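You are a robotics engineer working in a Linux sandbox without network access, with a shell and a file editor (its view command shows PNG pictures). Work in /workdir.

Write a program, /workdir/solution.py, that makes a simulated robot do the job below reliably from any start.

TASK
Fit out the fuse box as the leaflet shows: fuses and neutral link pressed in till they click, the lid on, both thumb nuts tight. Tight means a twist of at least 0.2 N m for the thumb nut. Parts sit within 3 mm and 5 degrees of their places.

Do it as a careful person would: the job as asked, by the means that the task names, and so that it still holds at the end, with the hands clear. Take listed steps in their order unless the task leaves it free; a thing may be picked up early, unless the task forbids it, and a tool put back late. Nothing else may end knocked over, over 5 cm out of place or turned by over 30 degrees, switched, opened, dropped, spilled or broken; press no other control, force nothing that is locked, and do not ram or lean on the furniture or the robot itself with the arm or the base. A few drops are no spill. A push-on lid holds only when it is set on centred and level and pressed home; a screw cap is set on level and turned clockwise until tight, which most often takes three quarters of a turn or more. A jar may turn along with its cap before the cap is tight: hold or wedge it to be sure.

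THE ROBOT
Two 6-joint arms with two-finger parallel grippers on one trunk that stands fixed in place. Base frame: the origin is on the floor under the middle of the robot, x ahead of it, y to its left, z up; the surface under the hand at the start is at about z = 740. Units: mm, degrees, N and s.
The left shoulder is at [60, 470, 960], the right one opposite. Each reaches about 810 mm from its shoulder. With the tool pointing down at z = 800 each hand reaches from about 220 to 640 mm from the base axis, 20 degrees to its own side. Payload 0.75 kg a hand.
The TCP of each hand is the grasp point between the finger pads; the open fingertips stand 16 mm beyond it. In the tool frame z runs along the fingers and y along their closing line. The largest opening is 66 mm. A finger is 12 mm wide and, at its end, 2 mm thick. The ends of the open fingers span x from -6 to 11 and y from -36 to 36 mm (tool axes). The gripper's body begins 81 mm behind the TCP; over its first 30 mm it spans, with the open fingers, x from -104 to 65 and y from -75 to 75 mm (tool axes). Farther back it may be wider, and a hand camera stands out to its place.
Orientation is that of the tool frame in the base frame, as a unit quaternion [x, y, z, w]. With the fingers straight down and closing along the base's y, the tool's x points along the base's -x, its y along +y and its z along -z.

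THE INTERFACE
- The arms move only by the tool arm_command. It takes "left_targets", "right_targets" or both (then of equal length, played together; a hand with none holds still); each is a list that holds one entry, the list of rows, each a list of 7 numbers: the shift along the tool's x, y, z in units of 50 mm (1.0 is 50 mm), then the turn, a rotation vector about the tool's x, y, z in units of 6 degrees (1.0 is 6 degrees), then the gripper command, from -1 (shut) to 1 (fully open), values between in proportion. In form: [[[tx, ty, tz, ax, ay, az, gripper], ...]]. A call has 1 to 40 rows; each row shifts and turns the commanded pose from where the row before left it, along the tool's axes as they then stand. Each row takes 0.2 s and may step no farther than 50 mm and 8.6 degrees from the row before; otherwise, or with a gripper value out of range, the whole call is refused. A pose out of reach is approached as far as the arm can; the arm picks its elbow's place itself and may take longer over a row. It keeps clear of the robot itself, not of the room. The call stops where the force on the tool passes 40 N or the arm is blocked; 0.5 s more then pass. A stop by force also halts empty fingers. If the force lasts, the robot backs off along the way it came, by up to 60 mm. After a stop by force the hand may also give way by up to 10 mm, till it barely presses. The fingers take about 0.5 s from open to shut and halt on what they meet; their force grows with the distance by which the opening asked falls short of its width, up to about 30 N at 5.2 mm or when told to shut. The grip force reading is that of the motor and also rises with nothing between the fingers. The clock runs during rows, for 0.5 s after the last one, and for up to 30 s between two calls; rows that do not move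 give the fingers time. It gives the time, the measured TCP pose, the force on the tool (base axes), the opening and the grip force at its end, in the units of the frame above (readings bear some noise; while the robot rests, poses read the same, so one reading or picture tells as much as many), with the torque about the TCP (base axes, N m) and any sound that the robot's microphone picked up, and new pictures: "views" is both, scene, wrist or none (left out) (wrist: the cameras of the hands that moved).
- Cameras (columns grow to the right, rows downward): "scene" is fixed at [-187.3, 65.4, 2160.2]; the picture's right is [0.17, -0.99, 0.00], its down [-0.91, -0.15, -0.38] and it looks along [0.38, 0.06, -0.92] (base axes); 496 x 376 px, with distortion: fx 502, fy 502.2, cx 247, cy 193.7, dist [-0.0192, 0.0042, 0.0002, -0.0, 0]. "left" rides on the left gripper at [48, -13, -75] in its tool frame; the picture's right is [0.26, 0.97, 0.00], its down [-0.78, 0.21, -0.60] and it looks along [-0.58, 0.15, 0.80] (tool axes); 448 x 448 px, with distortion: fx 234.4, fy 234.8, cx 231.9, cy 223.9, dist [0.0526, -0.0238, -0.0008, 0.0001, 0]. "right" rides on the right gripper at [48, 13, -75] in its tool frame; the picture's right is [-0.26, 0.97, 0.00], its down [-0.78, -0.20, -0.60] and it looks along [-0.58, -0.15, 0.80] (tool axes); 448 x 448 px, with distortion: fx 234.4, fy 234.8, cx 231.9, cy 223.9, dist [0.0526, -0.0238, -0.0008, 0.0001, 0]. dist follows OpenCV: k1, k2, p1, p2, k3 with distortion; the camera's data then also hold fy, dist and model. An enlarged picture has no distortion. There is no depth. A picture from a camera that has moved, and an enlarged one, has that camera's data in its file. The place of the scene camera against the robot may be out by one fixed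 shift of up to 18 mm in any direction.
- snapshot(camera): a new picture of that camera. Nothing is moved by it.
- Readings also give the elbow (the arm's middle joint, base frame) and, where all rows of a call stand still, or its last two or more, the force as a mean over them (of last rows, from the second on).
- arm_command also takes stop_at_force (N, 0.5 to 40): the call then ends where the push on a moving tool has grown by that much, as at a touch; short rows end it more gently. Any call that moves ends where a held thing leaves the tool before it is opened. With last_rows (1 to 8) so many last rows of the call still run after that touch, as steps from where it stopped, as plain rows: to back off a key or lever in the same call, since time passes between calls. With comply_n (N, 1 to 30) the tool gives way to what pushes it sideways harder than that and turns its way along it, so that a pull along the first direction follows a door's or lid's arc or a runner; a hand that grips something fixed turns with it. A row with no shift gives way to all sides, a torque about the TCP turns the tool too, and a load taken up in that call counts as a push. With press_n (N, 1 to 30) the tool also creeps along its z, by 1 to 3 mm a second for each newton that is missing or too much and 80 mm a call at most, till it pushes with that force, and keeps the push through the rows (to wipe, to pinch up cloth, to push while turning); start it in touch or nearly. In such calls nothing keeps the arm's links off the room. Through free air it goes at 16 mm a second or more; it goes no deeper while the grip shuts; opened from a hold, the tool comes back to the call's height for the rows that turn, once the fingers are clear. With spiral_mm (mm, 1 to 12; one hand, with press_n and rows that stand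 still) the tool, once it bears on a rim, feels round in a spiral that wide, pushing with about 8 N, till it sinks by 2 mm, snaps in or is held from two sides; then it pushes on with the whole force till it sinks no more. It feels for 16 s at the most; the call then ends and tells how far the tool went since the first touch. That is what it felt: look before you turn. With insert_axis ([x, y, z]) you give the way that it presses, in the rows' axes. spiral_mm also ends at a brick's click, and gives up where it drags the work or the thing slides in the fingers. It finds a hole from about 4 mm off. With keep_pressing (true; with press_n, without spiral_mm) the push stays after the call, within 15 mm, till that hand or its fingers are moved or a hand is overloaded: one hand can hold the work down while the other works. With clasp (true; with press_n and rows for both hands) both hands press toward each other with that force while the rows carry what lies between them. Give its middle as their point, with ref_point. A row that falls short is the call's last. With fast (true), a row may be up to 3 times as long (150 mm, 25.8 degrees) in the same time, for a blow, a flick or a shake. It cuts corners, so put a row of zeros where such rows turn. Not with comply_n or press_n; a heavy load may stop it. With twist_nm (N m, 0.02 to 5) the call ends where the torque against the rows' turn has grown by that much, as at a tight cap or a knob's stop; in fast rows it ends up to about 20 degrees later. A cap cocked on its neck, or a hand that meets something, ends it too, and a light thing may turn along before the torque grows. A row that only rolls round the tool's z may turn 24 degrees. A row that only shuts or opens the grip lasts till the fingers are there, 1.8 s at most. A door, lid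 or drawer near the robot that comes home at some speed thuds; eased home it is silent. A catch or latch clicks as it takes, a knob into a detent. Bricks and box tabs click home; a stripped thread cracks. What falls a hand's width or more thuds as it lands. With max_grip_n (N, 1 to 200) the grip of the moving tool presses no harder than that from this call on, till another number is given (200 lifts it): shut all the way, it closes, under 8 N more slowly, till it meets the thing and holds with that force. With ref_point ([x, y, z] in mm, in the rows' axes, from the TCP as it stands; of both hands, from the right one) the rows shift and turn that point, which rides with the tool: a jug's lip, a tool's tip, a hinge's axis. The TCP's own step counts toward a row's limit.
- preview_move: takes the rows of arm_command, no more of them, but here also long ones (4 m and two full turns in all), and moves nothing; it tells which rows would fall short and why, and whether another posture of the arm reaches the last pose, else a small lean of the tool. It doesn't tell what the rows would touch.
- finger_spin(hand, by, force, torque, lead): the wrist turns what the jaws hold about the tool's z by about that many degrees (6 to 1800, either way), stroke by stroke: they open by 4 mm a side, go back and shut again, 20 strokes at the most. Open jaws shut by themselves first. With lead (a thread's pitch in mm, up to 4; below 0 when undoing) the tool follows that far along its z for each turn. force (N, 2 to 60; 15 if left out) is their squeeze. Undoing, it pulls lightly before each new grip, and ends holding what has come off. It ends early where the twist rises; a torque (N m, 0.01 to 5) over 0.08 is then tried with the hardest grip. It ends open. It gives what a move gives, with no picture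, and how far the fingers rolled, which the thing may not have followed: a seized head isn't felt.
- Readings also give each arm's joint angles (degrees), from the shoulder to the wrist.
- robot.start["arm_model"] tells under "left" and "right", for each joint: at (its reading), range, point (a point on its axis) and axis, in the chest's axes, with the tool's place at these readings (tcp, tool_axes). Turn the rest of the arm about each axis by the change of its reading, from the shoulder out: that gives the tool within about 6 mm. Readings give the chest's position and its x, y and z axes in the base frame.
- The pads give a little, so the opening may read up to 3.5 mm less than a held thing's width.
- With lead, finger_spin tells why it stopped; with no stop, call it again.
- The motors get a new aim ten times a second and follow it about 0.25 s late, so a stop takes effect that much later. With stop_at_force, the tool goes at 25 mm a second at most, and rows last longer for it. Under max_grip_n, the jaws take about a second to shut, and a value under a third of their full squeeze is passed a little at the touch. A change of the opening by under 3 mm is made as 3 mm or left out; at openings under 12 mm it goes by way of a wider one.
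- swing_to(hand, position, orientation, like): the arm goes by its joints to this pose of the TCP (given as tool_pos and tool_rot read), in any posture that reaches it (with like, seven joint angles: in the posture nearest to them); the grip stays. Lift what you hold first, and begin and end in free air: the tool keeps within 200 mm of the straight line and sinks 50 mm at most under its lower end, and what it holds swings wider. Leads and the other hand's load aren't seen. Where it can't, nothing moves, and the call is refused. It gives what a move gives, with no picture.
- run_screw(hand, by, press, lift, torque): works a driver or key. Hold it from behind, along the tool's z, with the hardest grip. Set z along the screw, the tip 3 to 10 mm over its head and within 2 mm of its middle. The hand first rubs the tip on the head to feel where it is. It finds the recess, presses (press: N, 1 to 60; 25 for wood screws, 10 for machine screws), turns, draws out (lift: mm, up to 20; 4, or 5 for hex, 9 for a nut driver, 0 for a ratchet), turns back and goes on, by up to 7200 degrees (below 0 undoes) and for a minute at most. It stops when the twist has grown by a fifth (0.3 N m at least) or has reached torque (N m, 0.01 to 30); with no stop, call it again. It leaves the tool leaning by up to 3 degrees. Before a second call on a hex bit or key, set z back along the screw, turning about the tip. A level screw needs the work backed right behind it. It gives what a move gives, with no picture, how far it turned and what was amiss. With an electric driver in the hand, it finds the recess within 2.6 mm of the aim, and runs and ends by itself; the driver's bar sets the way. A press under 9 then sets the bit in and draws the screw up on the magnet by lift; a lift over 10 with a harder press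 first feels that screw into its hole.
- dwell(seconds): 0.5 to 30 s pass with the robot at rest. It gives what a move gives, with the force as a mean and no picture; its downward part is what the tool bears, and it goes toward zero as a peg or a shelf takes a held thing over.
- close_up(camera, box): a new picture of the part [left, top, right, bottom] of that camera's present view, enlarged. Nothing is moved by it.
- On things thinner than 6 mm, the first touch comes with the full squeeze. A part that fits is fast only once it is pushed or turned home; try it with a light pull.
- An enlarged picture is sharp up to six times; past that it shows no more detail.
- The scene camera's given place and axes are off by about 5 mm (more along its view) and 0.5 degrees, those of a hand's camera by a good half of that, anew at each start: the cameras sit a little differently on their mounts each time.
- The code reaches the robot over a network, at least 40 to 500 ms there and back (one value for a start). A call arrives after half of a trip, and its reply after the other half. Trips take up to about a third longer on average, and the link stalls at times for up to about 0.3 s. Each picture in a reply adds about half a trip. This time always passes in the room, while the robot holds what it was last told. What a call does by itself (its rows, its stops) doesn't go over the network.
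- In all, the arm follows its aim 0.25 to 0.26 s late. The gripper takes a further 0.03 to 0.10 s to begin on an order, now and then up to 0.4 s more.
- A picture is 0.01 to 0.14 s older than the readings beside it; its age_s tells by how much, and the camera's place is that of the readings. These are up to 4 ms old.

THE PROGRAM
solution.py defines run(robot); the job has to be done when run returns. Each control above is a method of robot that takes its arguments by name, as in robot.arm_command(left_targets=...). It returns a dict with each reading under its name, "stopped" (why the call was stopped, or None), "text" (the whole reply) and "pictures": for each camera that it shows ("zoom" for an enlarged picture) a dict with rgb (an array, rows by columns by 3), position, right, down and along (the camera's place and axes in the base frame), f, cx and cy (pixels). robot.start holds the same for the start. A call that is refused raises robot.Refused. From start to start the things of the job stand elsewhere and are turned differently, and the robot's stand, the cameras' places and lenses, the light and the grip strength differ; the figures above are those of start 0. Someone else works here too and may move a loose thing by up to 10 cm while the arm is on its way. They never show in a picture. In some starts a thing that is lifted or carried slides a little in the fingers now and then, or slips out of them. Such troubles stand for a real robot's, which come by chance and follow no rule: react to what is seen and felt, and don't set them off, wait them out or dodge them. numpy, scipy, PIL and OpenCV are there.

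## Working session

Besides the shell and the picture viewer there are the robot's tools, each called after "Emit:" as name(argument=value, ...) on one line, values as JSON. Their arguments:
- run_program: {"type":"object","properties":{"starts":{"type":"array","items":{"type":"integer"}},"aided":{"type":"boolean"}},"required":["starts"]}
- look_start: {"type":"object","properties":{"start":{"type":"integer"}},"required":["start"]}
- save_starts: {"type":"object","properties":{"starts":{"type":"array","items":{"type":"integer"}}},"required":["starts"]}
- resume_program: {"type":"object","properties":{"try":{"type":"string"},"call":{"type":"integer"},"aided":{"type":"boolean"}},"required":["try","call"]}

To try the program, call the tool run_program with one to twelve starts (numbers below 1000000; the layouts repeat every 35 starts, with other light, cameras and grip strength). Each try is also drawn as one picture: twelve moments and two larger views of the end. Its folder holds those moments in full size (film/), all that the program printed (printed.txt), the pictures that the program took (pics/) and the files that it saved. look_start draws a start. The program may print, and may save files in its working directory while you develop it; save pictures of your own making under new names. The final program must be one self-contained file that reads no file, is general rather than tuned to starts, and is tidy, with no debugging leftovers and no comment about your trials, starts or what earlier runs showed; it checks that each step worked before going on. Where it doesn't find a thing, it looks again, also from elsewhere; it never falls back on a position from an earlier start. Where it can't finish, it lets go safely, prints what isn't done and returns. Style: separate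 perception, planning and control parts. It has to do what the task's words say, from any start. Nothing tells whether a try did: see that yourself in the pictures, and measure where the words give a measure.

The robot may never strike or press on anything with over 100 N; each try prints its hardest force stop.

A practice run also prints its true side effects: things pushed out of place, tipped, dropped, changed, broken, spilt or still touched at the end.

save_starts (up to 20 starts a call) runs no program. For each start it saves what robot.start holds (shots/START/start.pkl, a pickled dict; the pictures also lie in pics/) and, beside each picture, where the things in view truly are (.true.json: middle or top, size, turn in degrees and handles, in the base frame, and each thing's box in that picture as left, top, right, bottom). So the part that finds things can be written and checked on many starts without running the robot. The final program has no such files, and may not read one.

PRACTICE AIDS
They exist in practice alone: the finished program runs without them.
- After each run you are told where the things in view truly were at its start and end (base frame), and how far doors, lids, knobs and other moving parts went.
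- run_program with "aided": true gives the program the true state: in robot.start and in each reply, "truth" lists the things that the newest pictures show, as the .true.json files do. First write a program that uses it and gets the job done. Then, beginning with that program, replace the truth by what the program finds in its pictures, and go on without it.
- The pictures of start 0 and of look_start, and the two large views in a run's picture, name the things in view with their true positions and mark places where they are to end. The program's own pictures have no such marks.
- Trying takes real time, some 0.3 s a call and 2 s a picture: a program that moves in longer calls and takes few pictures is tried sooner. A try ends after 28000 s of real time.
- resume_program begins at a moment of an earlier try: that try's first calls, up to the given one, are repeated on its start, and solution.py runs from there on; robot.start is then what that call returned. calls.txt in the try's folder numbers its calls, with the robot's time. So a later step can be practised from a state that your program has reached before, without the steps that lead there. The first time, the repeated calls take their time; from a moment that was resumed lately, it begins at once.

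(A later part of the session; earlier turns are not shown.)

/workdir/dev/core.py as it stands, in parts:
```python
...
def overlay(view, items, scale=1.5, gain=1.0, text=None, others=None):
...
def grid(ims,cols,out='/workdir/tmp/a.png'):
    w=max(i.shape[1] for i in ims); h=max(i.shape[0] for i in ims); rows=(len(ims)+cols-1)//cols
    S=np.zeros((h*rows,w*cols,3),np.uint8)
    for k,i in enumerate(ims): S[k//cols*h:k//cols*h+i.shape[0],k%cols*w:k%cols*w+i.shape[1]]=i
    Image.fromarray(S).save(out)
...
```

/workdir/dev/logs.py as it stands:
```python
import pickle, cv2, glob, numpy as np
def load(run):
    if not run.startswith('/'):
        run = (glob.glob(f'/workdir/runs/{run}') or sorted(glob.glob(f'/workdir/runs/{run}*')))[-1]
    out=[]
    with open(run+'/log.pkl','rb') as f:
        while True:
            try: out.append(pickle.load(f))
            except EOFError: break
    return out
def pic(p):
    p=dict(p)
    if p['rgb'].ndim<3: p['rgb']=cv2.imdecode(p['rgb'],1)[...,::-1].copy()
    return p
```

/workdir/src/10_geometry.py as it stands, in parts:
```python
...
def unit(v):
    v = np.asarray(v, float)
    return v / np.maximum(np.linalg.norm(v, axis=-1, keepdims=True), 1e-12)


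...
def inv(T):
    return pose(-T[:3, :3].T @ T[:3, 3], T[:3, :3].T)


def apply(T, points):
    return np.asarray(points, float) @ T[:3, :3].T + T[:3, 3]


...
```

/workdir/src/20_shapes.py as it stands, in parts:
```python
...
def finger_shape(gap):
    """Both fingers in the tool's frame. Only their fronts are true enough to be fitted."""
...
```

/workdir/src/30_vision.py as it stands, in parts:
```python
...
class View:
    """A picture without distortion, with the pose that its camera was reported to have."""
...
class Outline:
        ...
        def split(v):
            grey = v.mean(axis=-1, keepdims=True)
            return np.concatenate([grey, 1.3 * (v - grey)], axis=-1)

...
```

```bash
cd /workdir; sed -n '/TAKE/,$p' runs/011_start0/dev.txt | cut -c1-200 | sed -n 1,90p
```

```text
  31   153s TAKE left narrow grommet#14 [233.2 114.9 752.7] width 17.9 lean 0 q [ 65.3  30.1 108.3  -2.6  40.1  -9.7]
  31   153s   park right
  33   159s     l rows 11 at [233.6 111.7 848.4] miss [-0.6  0.6 -0.6 -0.1  0.2  0.1] F [ 0.  -2.7 -1.9] gap 32.0  
  34   160s       see  narrow grommet#14  sup 0.71 n 493 d [ 2.8 -1.2  0.3 -0.1  0.  -0.2]
  34   161s       see  fuse box#2         sup 0.68 n 281 d [ 0.3 -0.4 -0.1  0.1  0.1 -0.1]
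  35   164s     l rows  6 at [235.3 109.5 790.8] miss [ 0.2  0.2  0.3  0.2 -0.2 -0.1] F [ 0.9 -2.6 -0.3] gap 32.0  
  36   166s       see  narrow grommet#14  sup 0.72 n 493 d [ 0.7 -0.2 -0.3 -0.1  0.3 -0.3]
  37   168s     l rows  4 at [234.5 109.6 775.6] miss [-0.8  0.6 -0.4 -0.   0.  -0.1] F [ 0.9 -2.4 -0.5] gap 32.0  
  38   170s     l rows  2 at [234.8 109.7 769.5] miss [-0.4  0.7  0.5  0.   0.1  0.1] F [-0.7  0.4 -2. ] gap 32.0  
  39   173s    shut 16.1
  39   173s   withdraw left
  40   177s     l rows  3 at [235.4 109.2 790.2] miss [ 0.2 -0.5  0.5 -0.   0.1  0.2] F [-1.2  3.6 -1.3] gap 16.1  
  40   177s FIT left far left grommet lean 0 q [ 23.2  41.1  83.7  -2.3  53.7 112.7] offsets [-0.8 -0.7  0.5  2.5  1.6 -0.5]
  41   193s     l rows 37 at [512.4 281.2 826. ] miss [ 1.9 -0.6  0.9 -0.1 -0.1 -0. ] F [ 2.6 -1.7  0.1] gap 16.1  
  42   195s       see  narrow grommet#14  sup 0.80 n 404 d [-0.5  0.4 -1.9 -0.6  0.6  0.2]
  42   196s       see  fuse box#2         sup 0.70 n 900 d [-0.8 -0.8  1.   0.3 -0.1 -0. ]
  43   200s     l rows  1 at [511.9 281.3 824.2] miss [ 1.2  0.5 -1.1 -0.4 -0.   0.1] F [ 8.  -3.5 -1.6] gap 16.1  
  44   203s     l rows  3 at [509.  280.7 809.1] miss [-1.5 -0.1 -1.1  0.1  0.3  0.2] F [-5.3  1.3 -1.5] gap 16.1  
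  45   205s       see  narrow grommet#14  sup 0.74 n 405 d [-0.2  0.5 -1.4 -0.2 -0.   0.1]
  45   205s       see  fuse box#2         sup 0.71 n 869 d [-0.1 -0.2 -0.   0.2 -0.1 -0. ]
  46   209s     l rows  1 at [511.3 281.1 808.4] miss [ 0.6  0.5 -0.4  0.1 -0.   0.1] F [ 1.6 -0.1 -1. ] gap 16.1  
  47   212s     l rows  1 at [510.3 279.2 809. ] miss [-0.4 -1.4  0.2  0.2  0.  -0.3] F [ 1.4 -0.8 -1. ] gap 16.1  
  48   214s     l rows  1 at [511.1 279.5 809.3] miss [ 0.4 -1.1  0.5  0.  -0.1  0.1] F [ 5.2 -2.8 -1.4] gap 16.1  
  49   217s     l rows  1 at [509.5 281.2 807.4] miss [-1.2  0.6 -1.4  0.   0.2  0.1] F [-1.   0.6 -1.2] gap 16.1  
  50   219s     l rows  1 at [511.3 280.8 809. ] miss [ 0.5  0.2  0.2 -0.1 -0.1 -0. ] F [ 1.3 -0.9 -1.5] gap 16.1  
  51   221s     l rows  1 at [510.8 280.9 809.2] miss [0.1 0.3 0.4 0.  0.  0.1] F [ 2.6 -1.  -1.6] gap 16.1  
  52   225s     l rows  3 at [509.6 280.4 806.1] miss [-1.2 -0.1  1.9 -0.1 -0.  -0. ] F [-5.4  2.1  0.2] gap 16.1 push [-0. -0. -1.] 
  53   228s     l rows  3 at [509.9 280.3 806. ] miss [-0.9 -0.2  4.9 -0.  -0.  -0.2] F [-7.8  3.1  1.2] gap 16.1 push [-0. -0. -1.] 
  54   232s     l rows  3 at [512.1 279.1 805.6] miss [ 1.3 -1.5  4.7 -0.3 -0.6 -0. ] F [-1.4  0.3  7.1] gap 16.1 push [-0. -0. -5.] 
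  55   235s     l rows  3 at [512.2 279.  805.8] miss [ 0.1 -0.1  0.2  0.   0.   0. ] F [ 3.1 -1.3 -2. ] gap 16.1  
  55   235s TROUBLE the narrow grommet didn't enter
  55   235s   recover
  55   235s   withdraw left
  56   239s     l rows  3 at [513.5 278.5 826.9] miss [ 1.3 -0.6  1.1 -0.2 -0.5  0. ] F [ 8.5 -4.2 -1.6] gap 16.1  
  56   239s   survey
  56   239s   park left
  57   251s     l rows 26 at [ 219.7  758.2 1100.7] miss [ 0.1 -1.4  0.3  0.1 -0.  -0.1] F [ 1.1  0.6 -0.6] gap 16.1  
  57   251s   park right
  64   262s       see  leaflet#0          sup 0.83 n 206 d [-1.2 -2.2  2.4 -0.1  0.4  0.2]
  64   263s       see  rack#1             sup 0.64 n 593 d [-0.2  0.2  0.   0.   0.1 -0.1]
  64   263s       see  green cover#3      sup 0.77 n 629 d [ 0.7 -0.3  0.2  0.   0.  -0. ]
  64   263s       see  yellow cover#4     sup 0.86 n 676 d [ 0.4 -0.3 -0.5  0.   0.  -0.4]
  64   263s       see  lid#5              sup 0.72 n 900 d [ 0.7  1.3 -2.  -0.1 -0.1  0.1]
  64   263s       see  neutral link#6     sup 0.73 n 508 d [ 1.1 -0.2 -1.2  0.1 -0.1  0.2]
  64   263s       see  thumb nut#7        sup 0.78 n 127 d [-0.3  0.4 -1.   0.  -0.1  0.2]
  64   263s       see  thumb nut#8        sup 0.78 n 127 d [ 0.   0.8 -0.9  0.  -0.1 -0.8]
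  64   263s       see  fuse#9             sup 0.69 n 693 d [ 0.5 -0.1 -0.5 -0.  -0.1  0.1]
  64   263s       see  fuse#10            sup 0.67 n 609 d [ 0.3 -0.3 -0.4 -0.1 -0.2  0. ]
  64   263s       see  fuse#11            sup 0.75 n 607 d [-0.3 -0.4  0.  -0.1  0.1  0.2]
  64   263s       see  wide grommet#12    sup 0.88 n 393 d [ 0.3 -0.1 -0.5  0.2 -0.1  0.1]
  64   263s       see  narrow grommet#13  sup 0.83 n 327 d [ 0.3  0.2 -0.7 -0.  -0.  -1.4]
  65   269s FIT left far left grommet lean 0 q [ 23.6  41.1  83.6  -2.5  53.9 113.4] offsets [-0.9 -0.5  0.2  2.6  1.7 -0.7]
  66   282s     l rows 26 at [511.9 281.8 828.8] miss [ 1.1  1.   2.  -0.  -0.2 -0. ] F [ 6.1 -3.2 -1.1] gap 16.1  
  67   284s       see  narrow grommet#14  sup 0.81 n 404 d [-0.1  0.3 -0.4 -0.1 -0.   0.1]
  67   284s       see  fuse box#2         sup 0.70 n 900 d [-0.3 -0.4  0.3  0.2 -0.1  0. ]
  68   290s     l rows  4 at [510.2 280.4 810.6] miss [-0.8  0.  -0.3  0.1  0.1 -0. ] F [ 2.6 -0.3 -0.8] gap 16.1  
  69   292s       see  narrow grommet#14  sup 0.79 n 406 d [-0.1  0.2 -0.7 -0.1 -0.   0.1]
  69   292s       see  fuse box#2         sup 0.71 n 889 d [ 0.1 -0.1 -0.   0.1 -0.1 -0. ]
  70   296s     l rows  1 at [510.5 281.1 808.7] miss [-0.6  0.9 -0.5  0.1  0.1 -0. ] F [-1.2  1.  -0.7] gap 16.1  
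  71   299s     l rows  1 at [513.4 278.9 810.9] miss [ 2.2 -1.4  1.7 -0.3 -0.4  0. ] F [ 2.4 -0.6 -0.7] gap 16.1  
  72   302s     l rows  1 at [510.  280.6 809.1] miss [-1.1  0.4 -0.1  0.1  0.5  0.2] F [-0.3 -1.2 -0.4] gap 16.1  
  73   305s     l rows  1 at [510.7 280.8 809. ] miss [-0.4  0.5 -0.2  0.1 -0.  -0.1] F [ 4.4 -3.3 -0.7] gap 16.1  
  74   308s     l rows  1 at [510.2 280.5 808.5] miss [-0.9  0.3 -0.7  0.1  0.1 -0.1] F [ 1.8 -0.8 -0.6] gap 16.1  
  75   311s     l rows  1 at [512.2 279.8 809.4] miss [ 1.1 -0.5  0.2 -0.1 -0.2  0.1] F [ 6.3 -4.4 -0.2] gap 16.1  
  76   315s     l rows  3 at [510.9 280.4 805.9] miss [-0.1  0.1  1.5  0.   0.1  0.1] F [-1.1  1.6  3.7] gap 16.1 push [-0. -0. -1.] 
  77   319s     l rows  3 at [511.2 280.3 805.8] miss [ 0.2  0.   4.9  0.1  0.1 -0.1] F [-5.   2.4  6.5] gap 16.1 push [-0. -0. -1.] 
  78   323s     l rows  3 at [511.7 280.4 805.5] miss [ 0.6  0.1  4.7 -0.2 -0.  -0.1] F [-2.3  0.5 11.8] gap 16.1 push [-0. -0. -5.] 
  79   327s     l rows  3 at [511.5 280.5 805.9] miss [-0.2  0.2  0.4  0.   0.2  0. ] F [ 4.8 -2.8 -1.1] gap 16.1  
  79   327s TROUBLE the narrow grommet didn't enter
  79   327s   recover
  79   327s   withdraw left
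  80   332s     l rows  3 at [510.8 280.3 824.2] miss [-0.7 -0.2 -1.7 -0.1  0.2 -0. ] F [ 4.  -2.1 -0.7] gap 16.1  
  80   332s   survey
  80   332s   park left
  81   344s     l rows 26 at [ 219.2  760.6 1101. ] miss [-0.6  0.9  0.8  0.1 -0.1  0.2] F [1.6 2.8 2. ] gap 16.1  
  81   344s   park right
  88   355s       see  leaflet#0          sup 0.83 n 206 d [-0.6 -0.5  1.2 -0.1  0.1 -0.1]
  88   355s       see  rack#1             sup 0.65 n 592 d [-0.1  0.1  0.2  0.   0.1 -0. ]
  88   355s       see  green cover#3      sup 0.76 n 629 d [ 0.1 -0.1  0.5  0.   0.   0. ]
  88   355s       see  yellow cover#4     sup 0.86 n 676 d [ 0.1 -0.1 -0.2  0.  -0.  -0. ]
  88   355s       see  lid#5              sup 0.72 n 900 d [ 0.5  0.4 -1.  -0.1 -0.  -0. ]
  88   355s       see  neutral link#6     sup 0.73 n 508 d [ 0.5 -0.1 -0.7  0.1 -0.1  0.1]
  88   355s       see  thumb nut#7        sup 0.78 n 127 d [-0.2  0.2 -0.5 -0.  -0.1  0.2]
  88   355s       see  thumb nut#8        sup 0.78 n 127 d [ 0.   0.2 -0.4 -0.  -0.1 -0.7]
  88   355s       see  fuse#9             sup 0.69 n 693 d [ 0.3  0.  -0.3 -0.  -0.1  0. ]
  88   356s       see  fuse#10            sup 0.67 n 609 d [ 0.2 -0.2 -0.2 -0.1 -0.1 -0. ]
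  88   356s       see  fuse#11            sup 0.75 n 607 d [-0.2 -0.3 -0.  -0.1  0.1  0.1]
  88   356s       see  wide grommet#12    sup 0.88 n 393 d [ 0.2  0.  -0.3  0.1 -0.1  0. ]
  88   356s       see  narrow grommet#13  sup 0.83 n 328 d [ 0.2  0.1 -0.5 -0.  -0.  -0.3]
  89   360s FIT left far left grommet lean 0 q [ 23.7  41.1  83.6  -2.6  53.9 113.5] offsets [-1.  -0.4  0.2  2.6  1.7 -0.7]
```

```bash
cd /workdir && cat > dev/show.py <<'EOF'
"""show.py RUN CALL[,CALL..] [scale] [x0 y0 x1 y1] : hand-camera pictures with the fitted models; prints truth"""
from core import *
run=sys.argv[1]; calls=[int(c) for c in sys.argv[2].split(',')]; sc=float(sys.argv[3]) if len(sys.argv)>3 else 1.5
crop=[int(v) for v in sys.argv[4:8]] if len(sys.argv)>7 else None
L=load(run); kinds={k.name:k for k in globals().values() if isinstance(k,Kind)}
ims=[]
for c in calls:
    rep=[r for n,name,kw,r in L if n==c and r.get('pictures')][0]
    v=View(pic(list(rep['pictures'].values())[0]))
    notes=[kw for n,name,kw,r in L if n==c and name=='note:match']
    items={}
    for kw in notes:
        nm=kw['name'].split('#')[0]
        if nm!='fingers': items[kw['name']]=(kinds[nm].shape,kw['fit'])
    oth=[]
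    if notes:
        kw=notes[-1]; oth=[(finger_shape(g),inv(kw['camera'])@T) for T,g in kw['tools'].values()]
    for raw in ((True,False) if os.environ.get('RAW') else (False,)):
        im=overlay(v,[] if raw else list(items.values()),sc,float(os.environ.get('GAIN',1.2)),str(c),oth)
        if crop: im=im[int(crop[1]*sc):int(crop[3]*sc),int(crop[0]*sc):int(crop[2]*sc)]
        ims.append(im)
grid(ims,int(os.environ.get('COLS',2)))
EOF
cd dev && RAW=1 python3 show.py 011_start0 69 3 130 130 370 400 && python3 - <<'EOF'
from core import *
L=load('011_start0')
for n,name,kw,r in L:
    if n in (42,45,54,67,69,78) and 'truth' in r: print(n,name,[t for t in r['truth'] if 'narrow' in str(t)][-1:])
EOF
```

```text
42 snapshot [{'name': 'narrow grommet', 'centre': [519.0, 279.0, 808.0], 'size': [38.0, 18.0, 26.0], 'yaw': 90.0, 'tilt': 1, 'foot_top_z': [795.0, 821.0]}]
45 snapshot [{'name': 'narrow grommet', 'centre': [514.0, 279.0, 792.0], 'size': [38.0, 18.0, 26.0], 'yaw': 90.0, 'tilt': 0, 'foot_top_z': [779.0, 805.0]}]
54 arm_command [{'name': 'narrow grommet', 'centre': [517.0, 277.0, 789.0], 'size': [38.0, 18.0, 26.0], 'yaw': 90.0, 'tilt': 1, 'foot_top_z': [776.0, 802.0]}]
67 snapshot [{'name': 'narrow grommet', 'centre': [517.0, 280.0, 811.0], 'size': [38.0, 18.0, 26.0], 'yaw': 90.0, 'tilt': 0, 'foot_top_z': [798.0, 824.0]}]
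69 snapshot [{'name': 'narrow grommet', 'centre': [515.0, 278.0, 793.0], 'size': [38.0, 18.0, 26.0], 'yaw': 90.0, 'tilt': 0, 'foot_top_z': [781.0, 806.0]}]
78 arm_command [{'name': 'narrow grommet', 'centre': [516.0, 278.0, 789.0], 'size': [38.0, 18.0, 26.0], 'yaw': 90.0, 'tilt': 0, 'foot_top_z': [776.0, 802.0]}]
```

View /workdir/tmp/a.png

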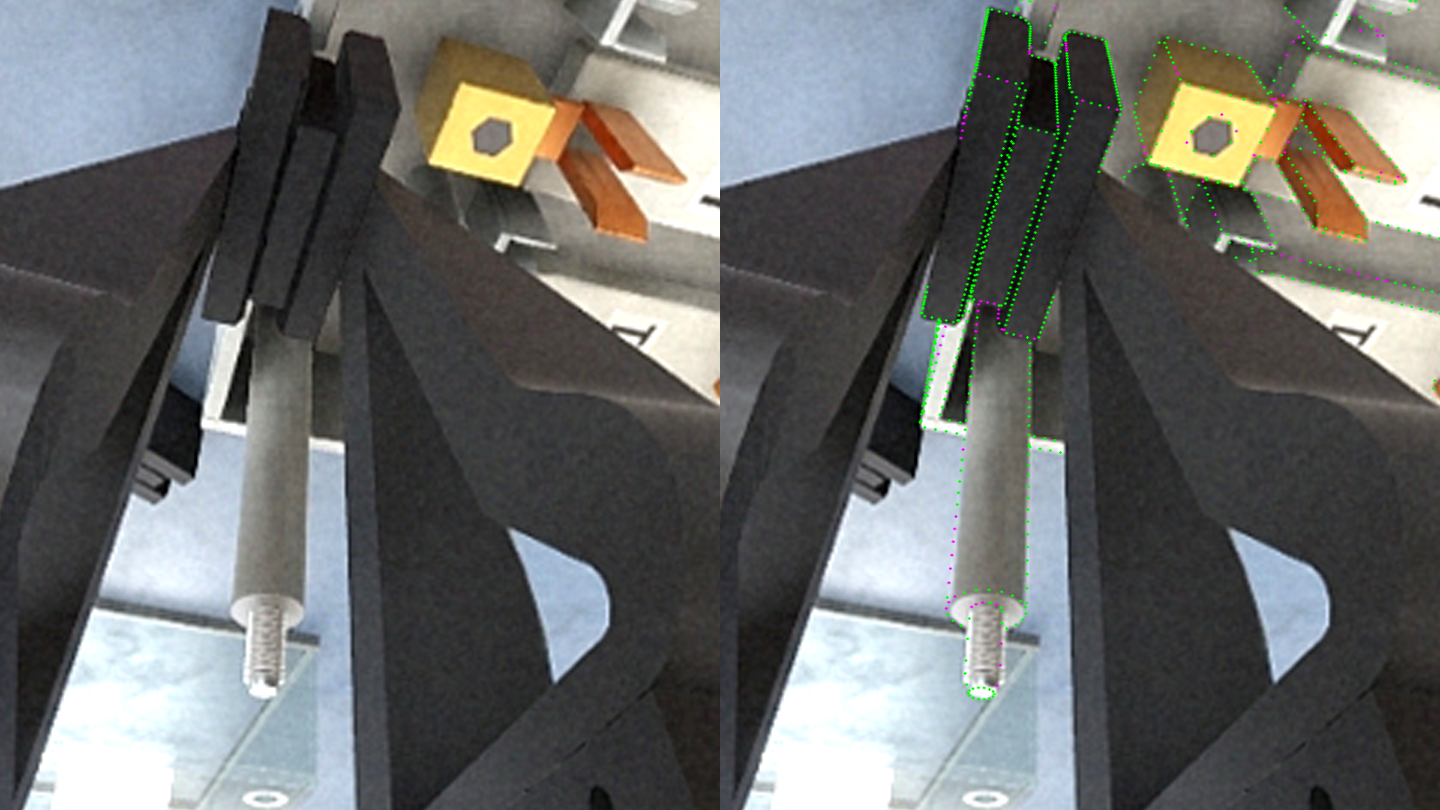

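```bash
cd /workdir && cat > dev/err.py <<'EOF'
"""err.py RUN [name]: error of things relative to the box (belief before the picture, and the picture's own fit) against truth"""
from core import *
run=sys.argv[1]; pat=sys.argv[2] if len(sys.argv)>2 else ''
L=load(run); kinds={k.name:k for k in globals().values() if isinstance(k,Kind)}
tn={'fuse':'blade fuse','green cover':'terminal cover','yellow cover':'terminal cover','lid':'box lid'}
truth=None; by=None; wh=None
for n,name,kw,r in L:
    if 'truth' in r:
        truth=r['truth']
        ys=sorted(t['centre'][1] for t in truth if t['name']=='partition')
        if by is None and len(ys)==3: by=round((ys[1]+237)/50)*50
    if r.get('pictures'): wh=list(r['pictures'])[0]
    if name=='note:match' and wh in('left','right') and pat in kw['name']:
        nm=kw['name'].split('#')[0]
        if nm in('fingers','fuse box','rack','leaflet') or kw['support']<0.4: continue
        box=[T for k,T in kw['things'] if k=='fuse box'][0]
        c=kinds[nm].shape.centre
        g=apply(inv(box)@kw['camera']@kw['guess'],c); f=apply(inv(box)@kw['camera']@kw['fit'],c)
        cand=[np.array(t['centre'])-(423.5,by,740) for t in truth if t['name']==tn.get(nm,nm)]
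        if not cand: continue
        t=min(cand,key=lambda t:np.linalg.norm(t-f))
        ray=unit((kw['camera']@kw['fit'])[:3,3]-kw['camera'][:3,3])
        if n>30: print(n,wh[0],f"{kw['name']:18s} {kw['support']:.2f}",'truth',t,'guess err',np.round(g-t,1),'fit err',np.round(f-t,1),'ray',np.round(ray,1),int(np.linalg.norm(kw['fit'][:3,3])))
EOF
cd dev && python3 err.py 011_start0; python3 err.py 011_start2; python3 err.py 011_start8
```

```text
34 l narrow grommet#14  0.71 truth [-183.5 -136.    13. ] guess err [ 0.1 -0.3 -0.8] fit err [ 2.9 -1.5 -0.5] ray [ 0.1 -0.2 -1. ] 188
36 l narrow grommet#14  0.72 truth [-183.5 -136.    13. ] guess err [ 0.5 -0.3 -0.7] fit err [ 1.2 -0.5 -1.1] ray [ 0.2 -0.3 -0.9] 134
42 l narrow grommet#14  0.80 truth [95.5 29.  68. ] guess err [-0.5 -0.5  1.5] fit err [-0.9  0.  -0.4] ray [-0.1  0.4 -0.9] 116
45 l narrow grommet#14  0.74 truth [90.5 29.  52. ] guess err [ 0.5  0.1 -0.7] fit err [ 0.2  0.6 -2.1] ray [-0.1  0.4 -0.9] 116
67 l narrow grommet#14  0.81 truth [93.5 30.  71. ] guess err [-0.1  0.1 -0.9] fit err [-0.2  0.4 -1.3] ray [-0.1  0.4 -0.9] 116
69 l narrow grommet#14  0.79 truth [91.5 28.  53. ] guess err [ 0.5  0.9 -0.9] fit err [ 0.4  1.1 -1.6] ray [-0.1  0.4 -0.9] 116
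91 l narrow grommet#14  0.79 truth [93.5 28.  71. ] guess err [-0.9  1.1 -1.6] fit err [-1.   1.3 -1.9] ray [-0.1  0.4 -0.9] 116
93 l narrow grommet#14  0.79 truth [92.5 30.  54. ] guess err [-0.3  0.6 -2.2] fit err [-0.4  0.8 -2.6] ray [-0.1  0.4 -0.9] 116
115 l narrow grommet#14  0.77 truth [90.5 28.  70. ] guess err [ 0.1  0.3 -2.3] fit err [ 0.1  0.3 -2.1] ray [-0.1  0.4 -0.9] 116
118 l narrow grommet#14  0.77 truth [91.5 27.  54. ] guess err [ 0.2  1.6 -2. ] fit err [ 0.1  1.6 -2.4] ray [-0.1  0.4 -0.9] 116
31 l green cover#3      0.68 truth [-157.5  276.    12. ] guess err [-0.9  0.7 -0.2] fit err [-0.6  0.3 -0.4] ray [-0.4  0.6 -0.7] 432
31 l thumb nut#8        0.86 truth [-172.5  -49.    10. ] guess err [-0.5  0.3 -0.1] fit err [-0.2  0.1 -0.2] ray [-0.5 -0.2 -0.8] 375
31 l fuse#9             0.74 truth [  93.5 -369.    14. ] guess err [ 0.3 -2.   0.2] fit err [ 0.8 -1.3 -2. ] ray [ 0.2 -0.8 -0.6] 497
31 l fuse#10            0.65 truth [ -96.5 -213.    14. ] guess err [-0.2 -0.3  0.3] fit err [ 0.1 -1.   0.5] ray [-0.2 -0.6 -0.7] 409
31 l narrow grommet#13  0.79 truth [-175.5 -139.    13. ] guess err [-0.1 -0.2 -0.4] fit err [-0.2 -1.3 -0.8] ray [-0.5 -0.4 -0.8] 407
31 l partition#15       0.85 truth [  89.5 -192.    39. ] guess err [ 0.1 -0.7 -0.3] fit err [ 0.7 -0.5 -1.5] ray [ 0.2 -0.6 -0.8] 395
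31 l partition#16       0.83 truth [  89.5 -237.    39. ] guess err [ 0.7  0.4 -0.4] fit err [ 0.1  0.2 -0.6] ray [ 0.2 -0.6 -0.7] 422
31 l partition#17       0.71 truth [  89.5 -279.    39. ] guess err [ 0.5 -0.1 -0.4] fit err [-0.1 -0.  -1.1] ray [ 0.2 -0.7 -0.7] 452
34 l lid#5              0.57 truth [128.5 380.   38. ] guess err [-0.9  2.4 -0.3] fit err [-0.9  2.7  0. ] ray [ 0.3  0.7 -0.6] 515
34 l thumb nut#7        0.70 truth [ 210.5 -379.    10. ] guess err [ 2.  -1.7 -0.5] fit err [ 1.6 -1.3 -2.6] ray [ 0.4 -0.7 -0.6] 558
34 l thumb nut#8        0.80 truth [-172.5  -49.    10. ] guess err [-0.3  0.2 -0.1] fit err [-0.3  0.1 -0.3] ray [-0.4 -0.2 -0.9] 348
34 l fuse#10            0.47 truth [ -96.5 -213.    14. ] guess err [-0.1 -0.6  0.2] fit err [ 0.3 -1.2  0.5] ray [-0.1 -0.6 -0.8] 383
34 l wide grommet#12    0.64 truth [-171.5   44.    13. ] guess err [ 0.2 -0.1 -0.3] fit err [ 0.6  0.2 -0.3] ray [-0.4  0.1 -0.9] 344
34 l narrow grommet#13  0.81 truth [-175.5 -139.    13. ] guess err [ 0.1 -0.5 -0.4] fit err [ 0.  -0.7 -0.4] ray [-0.4 -0.4 -0.8] 374
34 l narrow grommet#14  0.84 truth [ 93.5 157.   13. ] guess err [-0.2 -0.4 -0.4] fit err [ 1.  -0.4 -1.3] ray [ 0.4  0.4 -0.8] 371
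34 l partition#15       0.81 truth [  89.5 -192.    39. ] guess err [ 0.3 -0.7 -0.6] fit err [ 0.7  0.1 -1. ] ray [ 0.3 -0.5 -0.8] 388
34 l partition#16       0.84 truth [  89.5 -237.    39. ] guess err [ 0.6  0.3 -0.5] fit err [ 0.5  0.2 -0.5] ray [ 0.3 -0.6 -0.7] 412
38 l partition#15       0.57 truth [  89.5 -192.    39. ] guess err [ 0.3 -0.6 -0.7] fit err [ 1.3 -1.8 -1. ] ray [ 0.2 -0.  -1. ] 228
38 l partition#15       0.59 truth [  89.5 -192.    39. ] guess err [ 0.3 -0.6 -0.7] fit err [ 1.4 -1.8 -1.3] ray [ 0.2 -0.  -1. ] 229
38 l fuse#11            0.78 truth [  -6.5 -241.    14. ] guess err [ 0.3 -0.3  0.1] fit err [ 0.4 -1.2  0.1] ray [-0.1 -0.3 -1. ] 220
38 l partition#16       0.79 truth [  89.5 -237.    39. ] guess err [ 0.7  0.3 -0.5] fit err [ 0.1 -0.3 -0.7] ray [ 0.2 -0.2 -0.9] 232
38 l partition#17       0.82 truth [  89.5 -279.    39. ] guess err [ 0.5 -0.2 -0.6] fit err [ 0.3 -0.4 -0.6] ray [ 0.2 -0.4 -0.9] 246
40 l partition#15       0.72 truth [  89.5 -192.    39. ] guess err [ 0.7 -0.4 -0.9] fit err [ 0.6 -0.6 -1.1] ray [ 0.1 -0.1 -1. ] 175
48 l partition#15       0.58 truth [-1.5 47.  82. ] guess err [ 0.  -1.4 -2. ] fit err [ 1.5 -1.5 -1.9] ray [ 0.1 -0.1 -1. ] 155
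48 l partition#15       0.59 truth [-1.5 47.  82. ] guess err [ 0.  -1.4 -2. ] fit err [ 2.8 -1.8 -3.6] ray [ 0.1 -0.1 -1. ] 156
50 l partition#15       0.56 truth [-2.5 46.  67. ] guess err [ 0.8 -0.1 -1.9] fit err [ 1.3 -0.2 -2.3] ray [ 0.1 -0.1 -1. ] 155
50 l partition#15       0.56 truth [-2.5 46.  67. ] guess err [ 0.8 -0.1 -1.9] fit err [ 2.5 -0.5 -3.8] ray [ 0.2 -0.1 -1. ] 157
76 l partition#15       0.54 truth [-3.5 48.  50. ] guess err [ 8.1  2.  -2.9] fit err [  7.   -2.4 -13.6] ray [ 0.1 -0.1 -1. ] 193
82 r partition#16       0.61 truth [  89.5 -237.    39. ] guess err [ 0.6  0.2 -0.6] fit err [2.  2.8 1.4] ray [ 0.8 -0.  -0.6] 213
82 r partition#16       0.61 truth [  89.5 -237.    39. ] guess err [ 0.6  0.2 -0.6] fit err [3.  2.8 0.6] ray [ 0.8 -0.  -0.6] 214
82 r fuse#9             0.66 truth [  93.5 -369.    14. ] guess err [ 0.8 -2.  -0. ] fit err [ 1.4 -2.2 -1. ] ray [ 0.7 -0.5 -0.5] 246
82 r fuse#11            0.70 truth [  -6.5 -241.    14. ] guess err [ 0.4 -0.7  0.1] fit err [-0.1 -0.4 -0.3] ray [ 0.6 -0.1 -0.8] 156
82 r partition#17       0.69 truth [  89.5 -279.    39. ] guess err [ 0.3 -0.3 -0.6] fit err [ 0.8 -0.5 -0.7] ray [ 0.8 -0.3 -0.6] 219
84 r partition#16       0.55 truth [  89.5 -237.    39. ] guess err [ 0.6  0.  -0.6] fit err [ 0.5  0.3 -0.6] ray [ 0.8 -0.1 -0.6] 157
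84 r partition#16       0.55 truth [  89.5 -237.    39. ] guess err [ 0.6  0.  -0.6] fit err [ 0.8  0.3 -0.7] ray [ 0.8 -0.1 -0.6] 157
91 r partition#16       0.70 truth [-165.5 -236.   183. ] guess err [-0.4 -0.5 -2.1] fit err [ 1.   0.8 -1.5] ray [ 0.4  0.5 -0.8] 144
94 l partition#16       0.73 truth [-165.5 -236.   184. ] guess err [ 0.5  0.4 -2.5] fit err [-1.5  0.7 -2.3] ray [-0.3 -0.3 -0.9] 225
96 l partition#16       0.68 truth [-165.5 -236.   184. ] guess err [-0.2  0.3 -2.2] fit err [-0.1  0.5 -0.7] ray [-0.2 -0.2 -0.9] 175
108 l partition#16       0.58 truth [-1.5  0.  86. ] guess err [ 0.7  1.4 -2.8] fit err [-0.4  1.7 -2.7] ray [ 0.1  0.1 -1. ] 153
108 l partition#16       0.60 truth [-1.5  0.  86. ] guess err [ 0.7  1.4 -2.8] fit err [-1.5  3.2 -0.1] ray [ 0.1  0.1 -1. ] 150
110 l partition#16       0.56 truth [ 0.5  1.  68. ] guess err [ 0.1  0.3 -2.6] fit err [-0.2  0.6 -2.5] ray [ 0.1  0.1 -1. ] 153
110 l partition#16       0.56 truth [ 0.5  1.  68. ] guess err [ 0.1  0.3 -2.6] fit err [-0.2  0.6 -2.5] ray [ 0.1  0.1 -1. ] 153
129 l partition#16       0.72 truth [ 0.5  0.  39. ] guess err [-0.8  0.1 -3. ] fit err [ 0.4  0.4 -1.6] ray [ 0.1  0.1 -1. ] 178
134 r partition#17       0.67 truth [  89.5 -279.    39. ] guess err [ 0.4 -0.4 -0.8] fit err [ 0.2  0.3 -1.4] ray [ 0.7 -0.1 -0.7] 202
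134 r fuse#9             0.69 truth [  93.5 -369.    14. ] guess err [ 0.9 -2.  -0.4] fit err [ 1.9 -2.2 -1.5] ray [ 0.7 -0.4 -0.6] 220
136 r partition#17       0.57 truth [  89.5 -279.    39. ] guess err [ 0.3 -0.4 -0.8] fit err [ 0.6 -0.2 -0.6] ray [ 0.7 -0.1 -0.7] 148
136 r partition#17       0.57 truth [  89.5 -279.    39. ] guess err [ 0.3 -0.4 -0.8] fit err [ 1.5 -0.4 -0.9] ray [ 0.7 -0.1 -0.7] 149
143 r partition#17       0.69 truth [-165.5 -237.   181. ] guess err [-1.2 -0.7 -1.6] fit err [ 0.1  0.5 -1. ] ray [ 0.4  0.4 -0.8] 134
146 l partition#17       0.70 truth [-165.5 -237.   182. ] guess err [-0.2  0.3 -2. ] fit err [-1.4  0.2 -0.7] ray [-0.3 -0.4 -0.9] 223
148 l partition#17       0.69 truth [-165.5 -237.   182. ] guess err [-0.8  0.1 -1.4] fit err [-1.   0.2 -0.9] ray [-0.3 -0.3 -0.9] 179
160 l partition#17       0.59 truth [ -1.5 -50.   83. ] guess err [ 1.1 -0.5 -1.4] fit err [ 1.7 -0.7 -1.7] ray [ 0.  -0.1 -1. ] 153
160 l partition#17       0.60 truth [ -1.5 -50.   83. ] guess err [ 1.1 -0.5 -1.4] fit err [ 2.6 -1.  -3.5] ray [ 0.  -0.1 -1. ] 154
163 l partition#17       0.52 truth [ -2.5 -47.   67. ] guess err [ 1.  -0.7 -1.7] fit err [ 0.7 -0.8 -2. ] ray [-0.  -0.1 -1. ] 153
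163 l partition#17       0.57 truth [ -2.5 -47.   67. ] guess err [ 1.  -0.7 -1.7] fit err [ 0.1 -1.7  1.4] ray [ 0.  -0.1 -1. ] 149
182 l partition#17       0.71 truth [ -0.5 -48.   39. ] guess err [ 0.4  1.1 -2.4] fit err [ 0.6 -0.2 -2.8] ray [-0.  -0.1 -1. ] 178
186 l green cover#3      0.79 truth [-157.5  276.    12. ] guess err [-0.6  0.4 -0.1] fit err [ 0.5  1.3 -0.6] ray [ 0.1  0.  -1. ] 190
188 l green cover#3      0.78 truth [-157.5  276.    12. ] guess err [ 0.1  0.7 -0.1] fit err [ 0.7  0.9 -0.1] ray [ 0.3 -0.  -1. ] 133
196 l green cover#3      0.72 truth [ 58.5  -1.  108. ] guess err [1.5 0.6 0.6] fit err [0.2 0.6 0.8] ray [ 0.3  0.1 -1. ] 113
199 l green cover#3      0.59 truth [59.5 -1.  60. ] guess err [ 0.8  0.1 -0.5] fit err [ 1.   0.1 -0.4] ray [ 0.2  0.1 -1. ] 113
199 l green cover#3      0.59 truth [59.5 -1.  60. ] guess err [ 0.8  0.1 -0.5] fit err [ 0.8 -0.6  0.5] ray [ 0.2  0.1 -1. ] 112
221 l green cover#3      0.59 truth [57.5  0.  42. ] guess err [-0.2 -0.3  0.4] fit err [ 0.5 -0.3 -0.4] ray [ 0.2  0.1 -1. ] 139
221 l green cover#3      0.64 truth [57.5  0.  42. ] guess err [-0.2 -0.3  0.4] fit err [ 0.4 -0.4 -0. ] ray [ 0.2  0.1 -1. ] 138
32 l green cover#3      0.77 truth [-171.5  301.    12. ] guess err [-1.  -0.2 -0.5] fit err [-1.5  0.1 -0.6] ray [-0.4  0.6 -0.7] 450
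32 l lid#5              0.67 truth [ 49.5 298.   38. ] guess err [ 0.8  0.9 -0.6] fit err [ 1.2  0.9 -0.4] ray [ 0.1  0.6 -0.8] 417
32 l fuse#10            0.64 truth [-169.5 -244.    14. ] guess err [-0.5 -0.5  0.6] fit err [ 0.1 -1.   2.3] ray [-0.4 -0.6 -0.7] 431
32 l fuse#11            0.66 truth [-174.5 -147.    14. ] guess err [-0.7 -0.1  0.6] fit err [-0.7 -1.1  0.5] ray [-0.5 -0.5 -0.7] 414
32 l wide grommet#12    0.74 truth [ -98.5 -203.    13. ] guess err [-0.2 -0.4 -0.1] fit err [ 0.3 -1.3  0.2] ray [-0.2 -0.6 -0.8] 412
32 l narrow grommet#13  0.78 truth [-109.5  149.    13. ] guess err [-1.  -0.6 -0.5] fit err [-0.5  0.3 -1.6] ray [-0.3  0.3 -0.9] 358
32 l partition#15       0.84 truth [  89.5 -192.    39. ] guess err [ 0.2 -0.9 -0.1] fit err [ 0.5 -1.1 -2.2] ray [ 0.2 -0.6 -0.8] 400
32 l partition#16       0.83 truth [  89.5 -237.    39. ] guess err [-0.1 -0.2 -0.1] fit err [-0.2 -0.2 -0.1] ray [ 0.2 -0.6 -0.7] 426
32 l partition#17       0.67 truth [  89.5 -279.    39. ] guess err [ 0.1 -0.5  0. ] fit err [-0.1 -0.4 -0.5] ray [ 0.2 -0.7 -0.7] 456
35 l yellow cover#4     0.58 truth [  -7.5 -269.    12. ] guess err [-0.3 -0.4  0.1] fit err [ 0.4 -1.4  1.6] ray [ 0.1 -0.7 -0.7] 432
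35 l lid#5              0.53 truth [ 49.5 298.   38. ] guess err [ 0.6  1.5 -0.7] fit err [ 0.7  1.8 -0.6] ray [ 0.2  0.6 -0.7] 433
35 l fuse#10            0.70 truth [-169.5 -244.    14. ] guess err [-0.1 -1.1  0.7] fit err [-0.7 -1.7  2. ] ray [-0.3 -0.6 -0.7] 405
35 l fuse#11            0.64 truth [-174.5 -147.    14. ] guess err [-0.5 -0.8  0.7] fit err [-1.2 -0.4 -0.4] ray [-0.4 -0.5 -0.8] 384
35 l wide grommet#12    0.78 truth [ -98.5 -203.    13. ] guess err [ 0.  -0.9 -0.1] fit err [ 0.  -0.9 -0.5] ray [-0.1 -0.6 -0.8] 393
35 l narrow grommet#13  0.68 truth [-109.5  149.    13. ] guess err [-0.5 -0.1 -0.4] fit err [-0.2  0.2 -0.6] ray [-0.2  0.4 -0.9] 347
35 l narrow grommet#14  0.82 truth [ -56.5 -203.    13. ] guess err [ 0.4 -0.8 -0.1] fit err [ 0.6 -1.1 -0.4] ray [-0.  -0.6 -0.8] 390
39 l lid#5              0.70 truth [ 49.5 298.   38. ] guess err [ 0.6  1.8 -0.8] fit err [-3.  -1.3 -0.8] ray [ 0.  -0.2 -1. ] 238
39 l green cover#3      0.75 truth [-171.5  301.    12. ] guess err [-1.3 -0.2 -0. ] fit err [-0.1  0.8 -0. ] ray [-0.7 -0.1 -0.7] 321
41 l lid#5              0.71 truth [ 49.5 298.   38. ] guess err [ 0.4  0.9 -0.4] fit err [1.  0.3 0.5] ray [ 0.  -0.3 -1. ] 183
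48 l lid#5              0.73 truth [ -3.5  -1.  142. ] guess err [ 1.6 -0.2  2.1] fit err [ 2.  -0.1  2.1] ray [ 0.1 -0.3 -1. ] 161
52 l lid#5              0.72 truth [-1.5 -1.  87. ] guess err [ 2.4 -0.4  2. ] fit err [ 2.5 -0.2  1.9] ray [ 0.1 -0.3 -1. ] 160
71 l lid#5              0.71 truth [ 0.5 -1.  74. ] guess err [1.1 0.5 2.9] fit err [2.5 0.  3. ] ray [ 0.1 -0.2 -1. ] 189
76 r thumb nut#8        0.76 truth [  24.5 -427.    10. ] guess err [-0.5 -2.  -0. ] fit err [-0.2 -0.8 -0.9] ray [-0.1  0.4 -0.9] 179
78 r thumb nut#8        0.73 truth [  24.5 -427.    10. ] guess err [-0.4 -1.8  0.1] fit err [-0.4 -0.3 -1.4] ray [-0.1  0.5 -0.8] 122
85 r thumb nut#8        0.60 truth [-209.5  -47.    60. ] guess err [-3.1 -3.4  2.6] fit err [-2.8 -2.   0.3] ray [ 0.1  0.6 -0.8] 106
85 r thumb nut#8        0.59 truth [-209.5  -47.    60. ] guess err [-3.1 -3.4  2.6] fit err [-2.7 -1.7 -0. ] ray [ 0.1  0.6 -0.8] 107
105 r thumb nut#8        0.63 truth [-213.5  -50.    59. ] guess err [-1.6 -3.   4.9] fit err [-1.6 -2.2  1. ] ray [ 0.1  0.6 -0.8] 108
125 r thumb nut#8        0.51 truth [-204.5  -65.    51. ] guess err [-1.8 -2.2  5.9] fit err [-2.1 -2.2  4.2] ray [ 0.4  0.4 -0.8] 107
125 r thumb nut#8        0.64 truth [-204.5  -65.    51. ] guess err [-1.8 -2.2  5.9] fit err [-0.7 -1.   0.4] ray [ 0.4  0.4 -0.8] 111
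145 r thumb nut#8        0.56 truth [-186.5 -864.   460. ] guess err [ 1.7 -0.5 -0.9] fit err [ 1.7 -0.  -0.2] ray [ 0.  -0.5 -0.8] 110
145 r thumb nut#8        0.56 truth [-186.5 -864.   460. ] guess err [ 1.7 -0.5 -0.9] fit err [1.7 0.3 0.2] ray [ 0.  -0.5 -0.8] 109
```

```bash
cd /workdir; sed -n '/TAKE/,$p' runs/011_start1/dev.txt | cut -c1-170 | sed -n 1,12p; echo; sed -n '/TAKE/,$p' runs/011_start2/dev.txt | cut -c1-170 | sed -n '1,60p' | grep -v "see " ; grep -n "yellow" runs/011_start2/dev.txt | head -5
```

```text
  32   136s TAKE left fuse#10 [284.2 217.1 763.9] width 28.2 lean 0 q [ 46.9  20.8 123.1  -0.3  37.7 125. ]
  32   136s   park right
  34   145s     l rows 26 at [284.7 220.4 858.9] miss [-0.6  0.1  0.1 -0.1  0.2 -0.2] F [ 0.8 -1.4 -0.3] gap 42.0  
  35   147s       see  fuse#10            sup 0.40 n 482 d [ 0.5 -3.5  0.6 -0.1  0.1  1.7]
  35   147s       see+ fuse#10            sup 0.40 n 474 d [ 0.6 -3.5  0.6 -0.1  0.1  2.2]
  35   147s       see  fuse box#2         sup 0.72 n 395 d [ 0.9  3.8 -0.5 -0.   0.1  0.2]
  35   147s       see  wide grommet#12    sup 0.66 n  78 d [ 0.1  0.8 -0.  -0.2 -0.1  0. ]
  35   147s TROUBLE the fuse isn't where it was
  35   147s   recover
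  36   150s   withdraw left
  37   152s     l rows  3 at [287.2 218.6 879.1] miss [-0.4  0.5 -0.4 -0.1 -0.2 -0. ] F [ 0.5 -0.7 -2.7] gap 49.0  
  37   152s   survey

  35   146s TAKE left partition#15 [520.9   2.5 778.7] width 3 lean 40 q [  55.8   60.4   48.4  -42.3   59.6 -105.9]
  35   146s   park right
  37   155s     l rows 24 at [473.9  -1.  878.5] miss [ 0.7  0.1  2.8 -0.2  0.  -0.1] F [ 2.2 -2.5 -0.7] gap 17.2  
  38   156s       see+ partition#15       sup 0.59 n 318 d [ 1.5 -1.7 -0.5 -0.7 -0.7 -0.4]
  39   160s     l rows  6 at [509.7   2.3 830.4] miss [ 1.   1.6 -0.2  0.1 -0.1  0.3] F [-0.2  0.6 -1.7] gap 17.2  
  41   164s     l rows  4 at [507.4   2.3 807.6] miss [-1.2  1.5 -7.6  0.5  0.5 -0.2] F [  6.4 -12.2  -4. ] gap 17.2  
  42   166s     l rows  1 at [509.5   0.4 810.4] miss [ 0.8 -0.4  1.8 -0.1  0.  -0. ] F [-1.5  2.7 -1.2] gap 17.2  
  43   168s     l rows  1 at [507.8   0.2 809.2] miss [-0.8 -0.6  0.6  0.1  0.  -0.1] F [-0.8  0.  -0.9] gap 17.2  
  44   169s     l rows  1 at [508.9  -0.2 810.2] miss [ 0.3 -1.   1.6 -0.1 -0.4  0.1] F [-4.   6.5  0.3] gap 17.2  
  45   171s    shut 2.0
  45   171s   withdraw left
  46   176s     l rows  4 at [510.1   2.3 841.4] miss [ 0.2  0.2  1.1 -0.1 -0.2  0.1] F [ 1.6 -3.1 -1.4] gap 2.0  
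  46   176s FIT left partition 1 lean 40 q [ 44.1  21.5 127.  -89.5  29.6 -54.4] offsets [ 0.2 -0.1 -0.1  0.5 -3.1 -0.1]
  47   183s     l rows 11 at [419.9 242.9 852.4] miss [-0.8 -0.1 -0.5 -0.1 -0.  -0.1] F [ 0.6  0.5 -1.8] gap 2.0  
  48   185s       see+ partition#15       sup 0.59 n 159 d [ 2.3 -0.4 -1.5  0.1  0.8 -0.2]
  49   191s     l rows  4 at [417.4 243.1 836.9] miss [-1.  -0.3  0.3 -0.1  0.3 -0. ] F [-1.1  1.1 -1.2] gap 2.0  
  50   193s       see+ partition#15       sup 0.56 n 162 d [ 1.8 -0.3 -1.9  0.2 -0.   0.1]
  51   197s     l rows  1 at [417.1 244.1 832.8] miss [-1.   0.6 -1.7  0.1  0.2  0.1] F [ 2.4 -1.3 -2.1] gap 2.0  
  52   200s     l rows  1 at [419.4 243.6 836. ] miss [ 1.2  0.2  1.3 -0.2  0.   0.3] F [ 0.3 -1.3  0.2] gap 2.0  
  53   202s     l rows  1 at [417.6 243.  834.4] miss [-0.5 -0.5 -0.2 -0.1  0.  -0. ] F [ 1.8 -1.2 -2.9] gap 2.0  
  54   205s     l rows  1 at [419.1 244.4 835.1] miss [ 1.   0.9  0.5 -0.1 -0.1  0.1] F [ 2.6 -0.9 -0.9] gap 2.0  
  55   207s     l rows  1 at [418.7 243.4 835.1] miss [ 0.7 -0.1  0.6 -0.1 -0.2 -0.1] F [ 2.3 -0.9 -0.6] gap 2.0  
  56   210s     l rows  1 at [418.  243.8 834. ] miss [-0.   0.3 -0.5 -0.  -0.1  0. ] F [ 1.6 -0.5 -0.3] gap 2.0  
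  57   213s     l rows  3 at [418.4 242.4 831.3] miss [ 0.2 -1.   2.2  0.  -0.1 -0.2] F [ 0.5 -1.5  0.8] gap 2.0 push [-0. -0. -1.] 
  58   216s     l rows  3 at [419.7 243.3 829.8] miss [ 1.6 -0.2  3.4 -0.3 -0.4  0.1] F [2.9 1.2 3.2] gap 2.0 push [-0. -0. -1.] 
  59   219s     l rows  3 at [420.  243.3 829.2] miss [ 1.8 -0.1  4.4 -0.2 -0.4  0.2] F [ 1.2 -0.3  4.2] gap 2.0 push [-0. -0. -1.] 
  60   223s     l rows  3 at [419.4 244.2 827.1] miss [ 1.2  0.8  2.7 -0.1 -0.   0.2] F [1.7 1.9 5.8] gap 2.0 push [-0. -0. -5.] 
  61   227s     l rows  3 at [420.8 245.  825.7] miss [ 2.6  1.6  3.6 -0.3 -0.4  0.2] F [2.5 1.8 5.9] gap 2.0 push [-0. -0. -5.] 
  62   230s     l rows  3 at [422.1 244.9 823.7] miss [ 3.8  1.5  3.  -0.  -0.5  0.5] F [ 4.5 -1.7  5.5] gap 2.0 push [-0. -0. -5.] 
  63   234s     l rows  4 at [422.7 244.6 823. ] miss [ 4.4  1.2  4.3 -0.1 -0.7  0.5] F [ 4.6 -1.5  7.3] gap 2.0 push [-0. -0. -5.] 
  64   238s     l rows  4 at [422.4 246.  821.7] miss [ 4.1  2.7  3.6 -0.3 -0.3  0.6] F [ 6.3 -0.3  7.6] gap 2.0 push [-0. -0. -9.] 
  65   241s     l rows  4 at [422.8 246.2 820.7] miss [ 4.5  2.9  4.  -0.4 -0.5  0.8] F [ 9.  -1.9  4.6] gap 2.0 push [-0. -0. -9.] 
  66   246s     l rows  4 at [423.1 245.7 820.5] miss [ 4.8  2.4  4.8 -0.4 -0.5  0.7] F [6.2 0.1 8.7] gap 2.0 push [-0. -0. -9.] 
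  67   250s     l rows  4 at [423.2 246.3 819.2] miss [ 4.9  3.   3.6 -0.3 -0.3  0.6] F [ 7.3 -1.  10.7] gap 2.0 push [ -0.  -0. -13.] 
  68   253s     l rows  4 at [422.9 245.9 819.1] miss [ 4.5  2.6  4.9 -0.1 -0.5  0.6] F [ 6.4 -0.9 11.9] gap 2.0 push [ -0.  -0. -13.] 
  69   258s     l rows  4 at [422.8 245.8 818.8] miss [ 4.6  2.4  4.7 -0.2 -0.7  0.2] F [ 5.2  1.4 19. ] gap 2.0 push [ -0.  -0. -17.] 
  70   262s     l rows  4 at [422.9 246.  818.9] miss [ 4.6  2.7  5.  -0.2 -0.4  0.4] F [ 4.8  1.2 22.6] gap 2.0 push [ -0.  -0. -21.] 
  71   267s     l rows  4 at [422.9 246.2 818.9] miss [ 4.6  2.9  4.9 -0.1 -0.5  0.3] F [ 5.9  1.5 26.9] gap 2.0 push [ -0.  -0. -25.] 
  72   271s     l rows  4 at [422.9 246.6 819. ] miss [ 4.6  3.2  5.1 -0.2 -0.6  0.5] F [ 6.   2.2 31.2] gap 2.0 push [ -0.  -0. -29.] 
  73   275s     l rows  3 at [422.5 245.4 818.5] miss [-0.4 -1.1 -0.5 -0.1  0.2 -0.1] F [ 2.6 -2.5 -2.5] gap 2.0  
  73   275s   release left
  74   277s   withdraw left
  75   279s     l rows  4 at [420.2 246.5 847. ] miss [-1.9  0.6 -1.3  0.3  0.2 -0.1] F [-0.3  0.6 -3.3] gap 13.7  
  76   281s       see+ partition#15       sup 0.54 n 229 d [ -2.2  -5.7 -10.7  -2.3   1.9   2.5]
  77   286s TAKE right partition#16 [520.6 -42.1 778.9] width 3 lean -50 q [ 57.8  47.8  79.3 -67.6  43.8 110.3]
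  77   286s   park left
  79   301s     l rows 43 at [ 219.9  757.7 1101.1] miss [-0.2 -1.5  1.  -0.  -0.4 -0.2] F [ 0.1 -0.3 -0.7] gap 13.7  
12:  18    74s       see  yellow cover#4     sup 0.76 n  58 d [ 8.4 -9.4  2.8 -0.3  0.2 -0.1]
301: 222   860s TROUBLE no way to bring a yellow cover to its seat
311: 236   878s       see  yellow cover#4     sup 0.87 n 641 d [-4.5  4.7 -2.4 -0.1 -0.3  0.8]
322: 237   882s TROUBLE no way to bring a yellow cover to its seat
329: 248   892s       see  yellow cover#4     sup 0.87 n 641 d [-2.1  1.6 -0.6 -0.3 -0.2  0.2]
```

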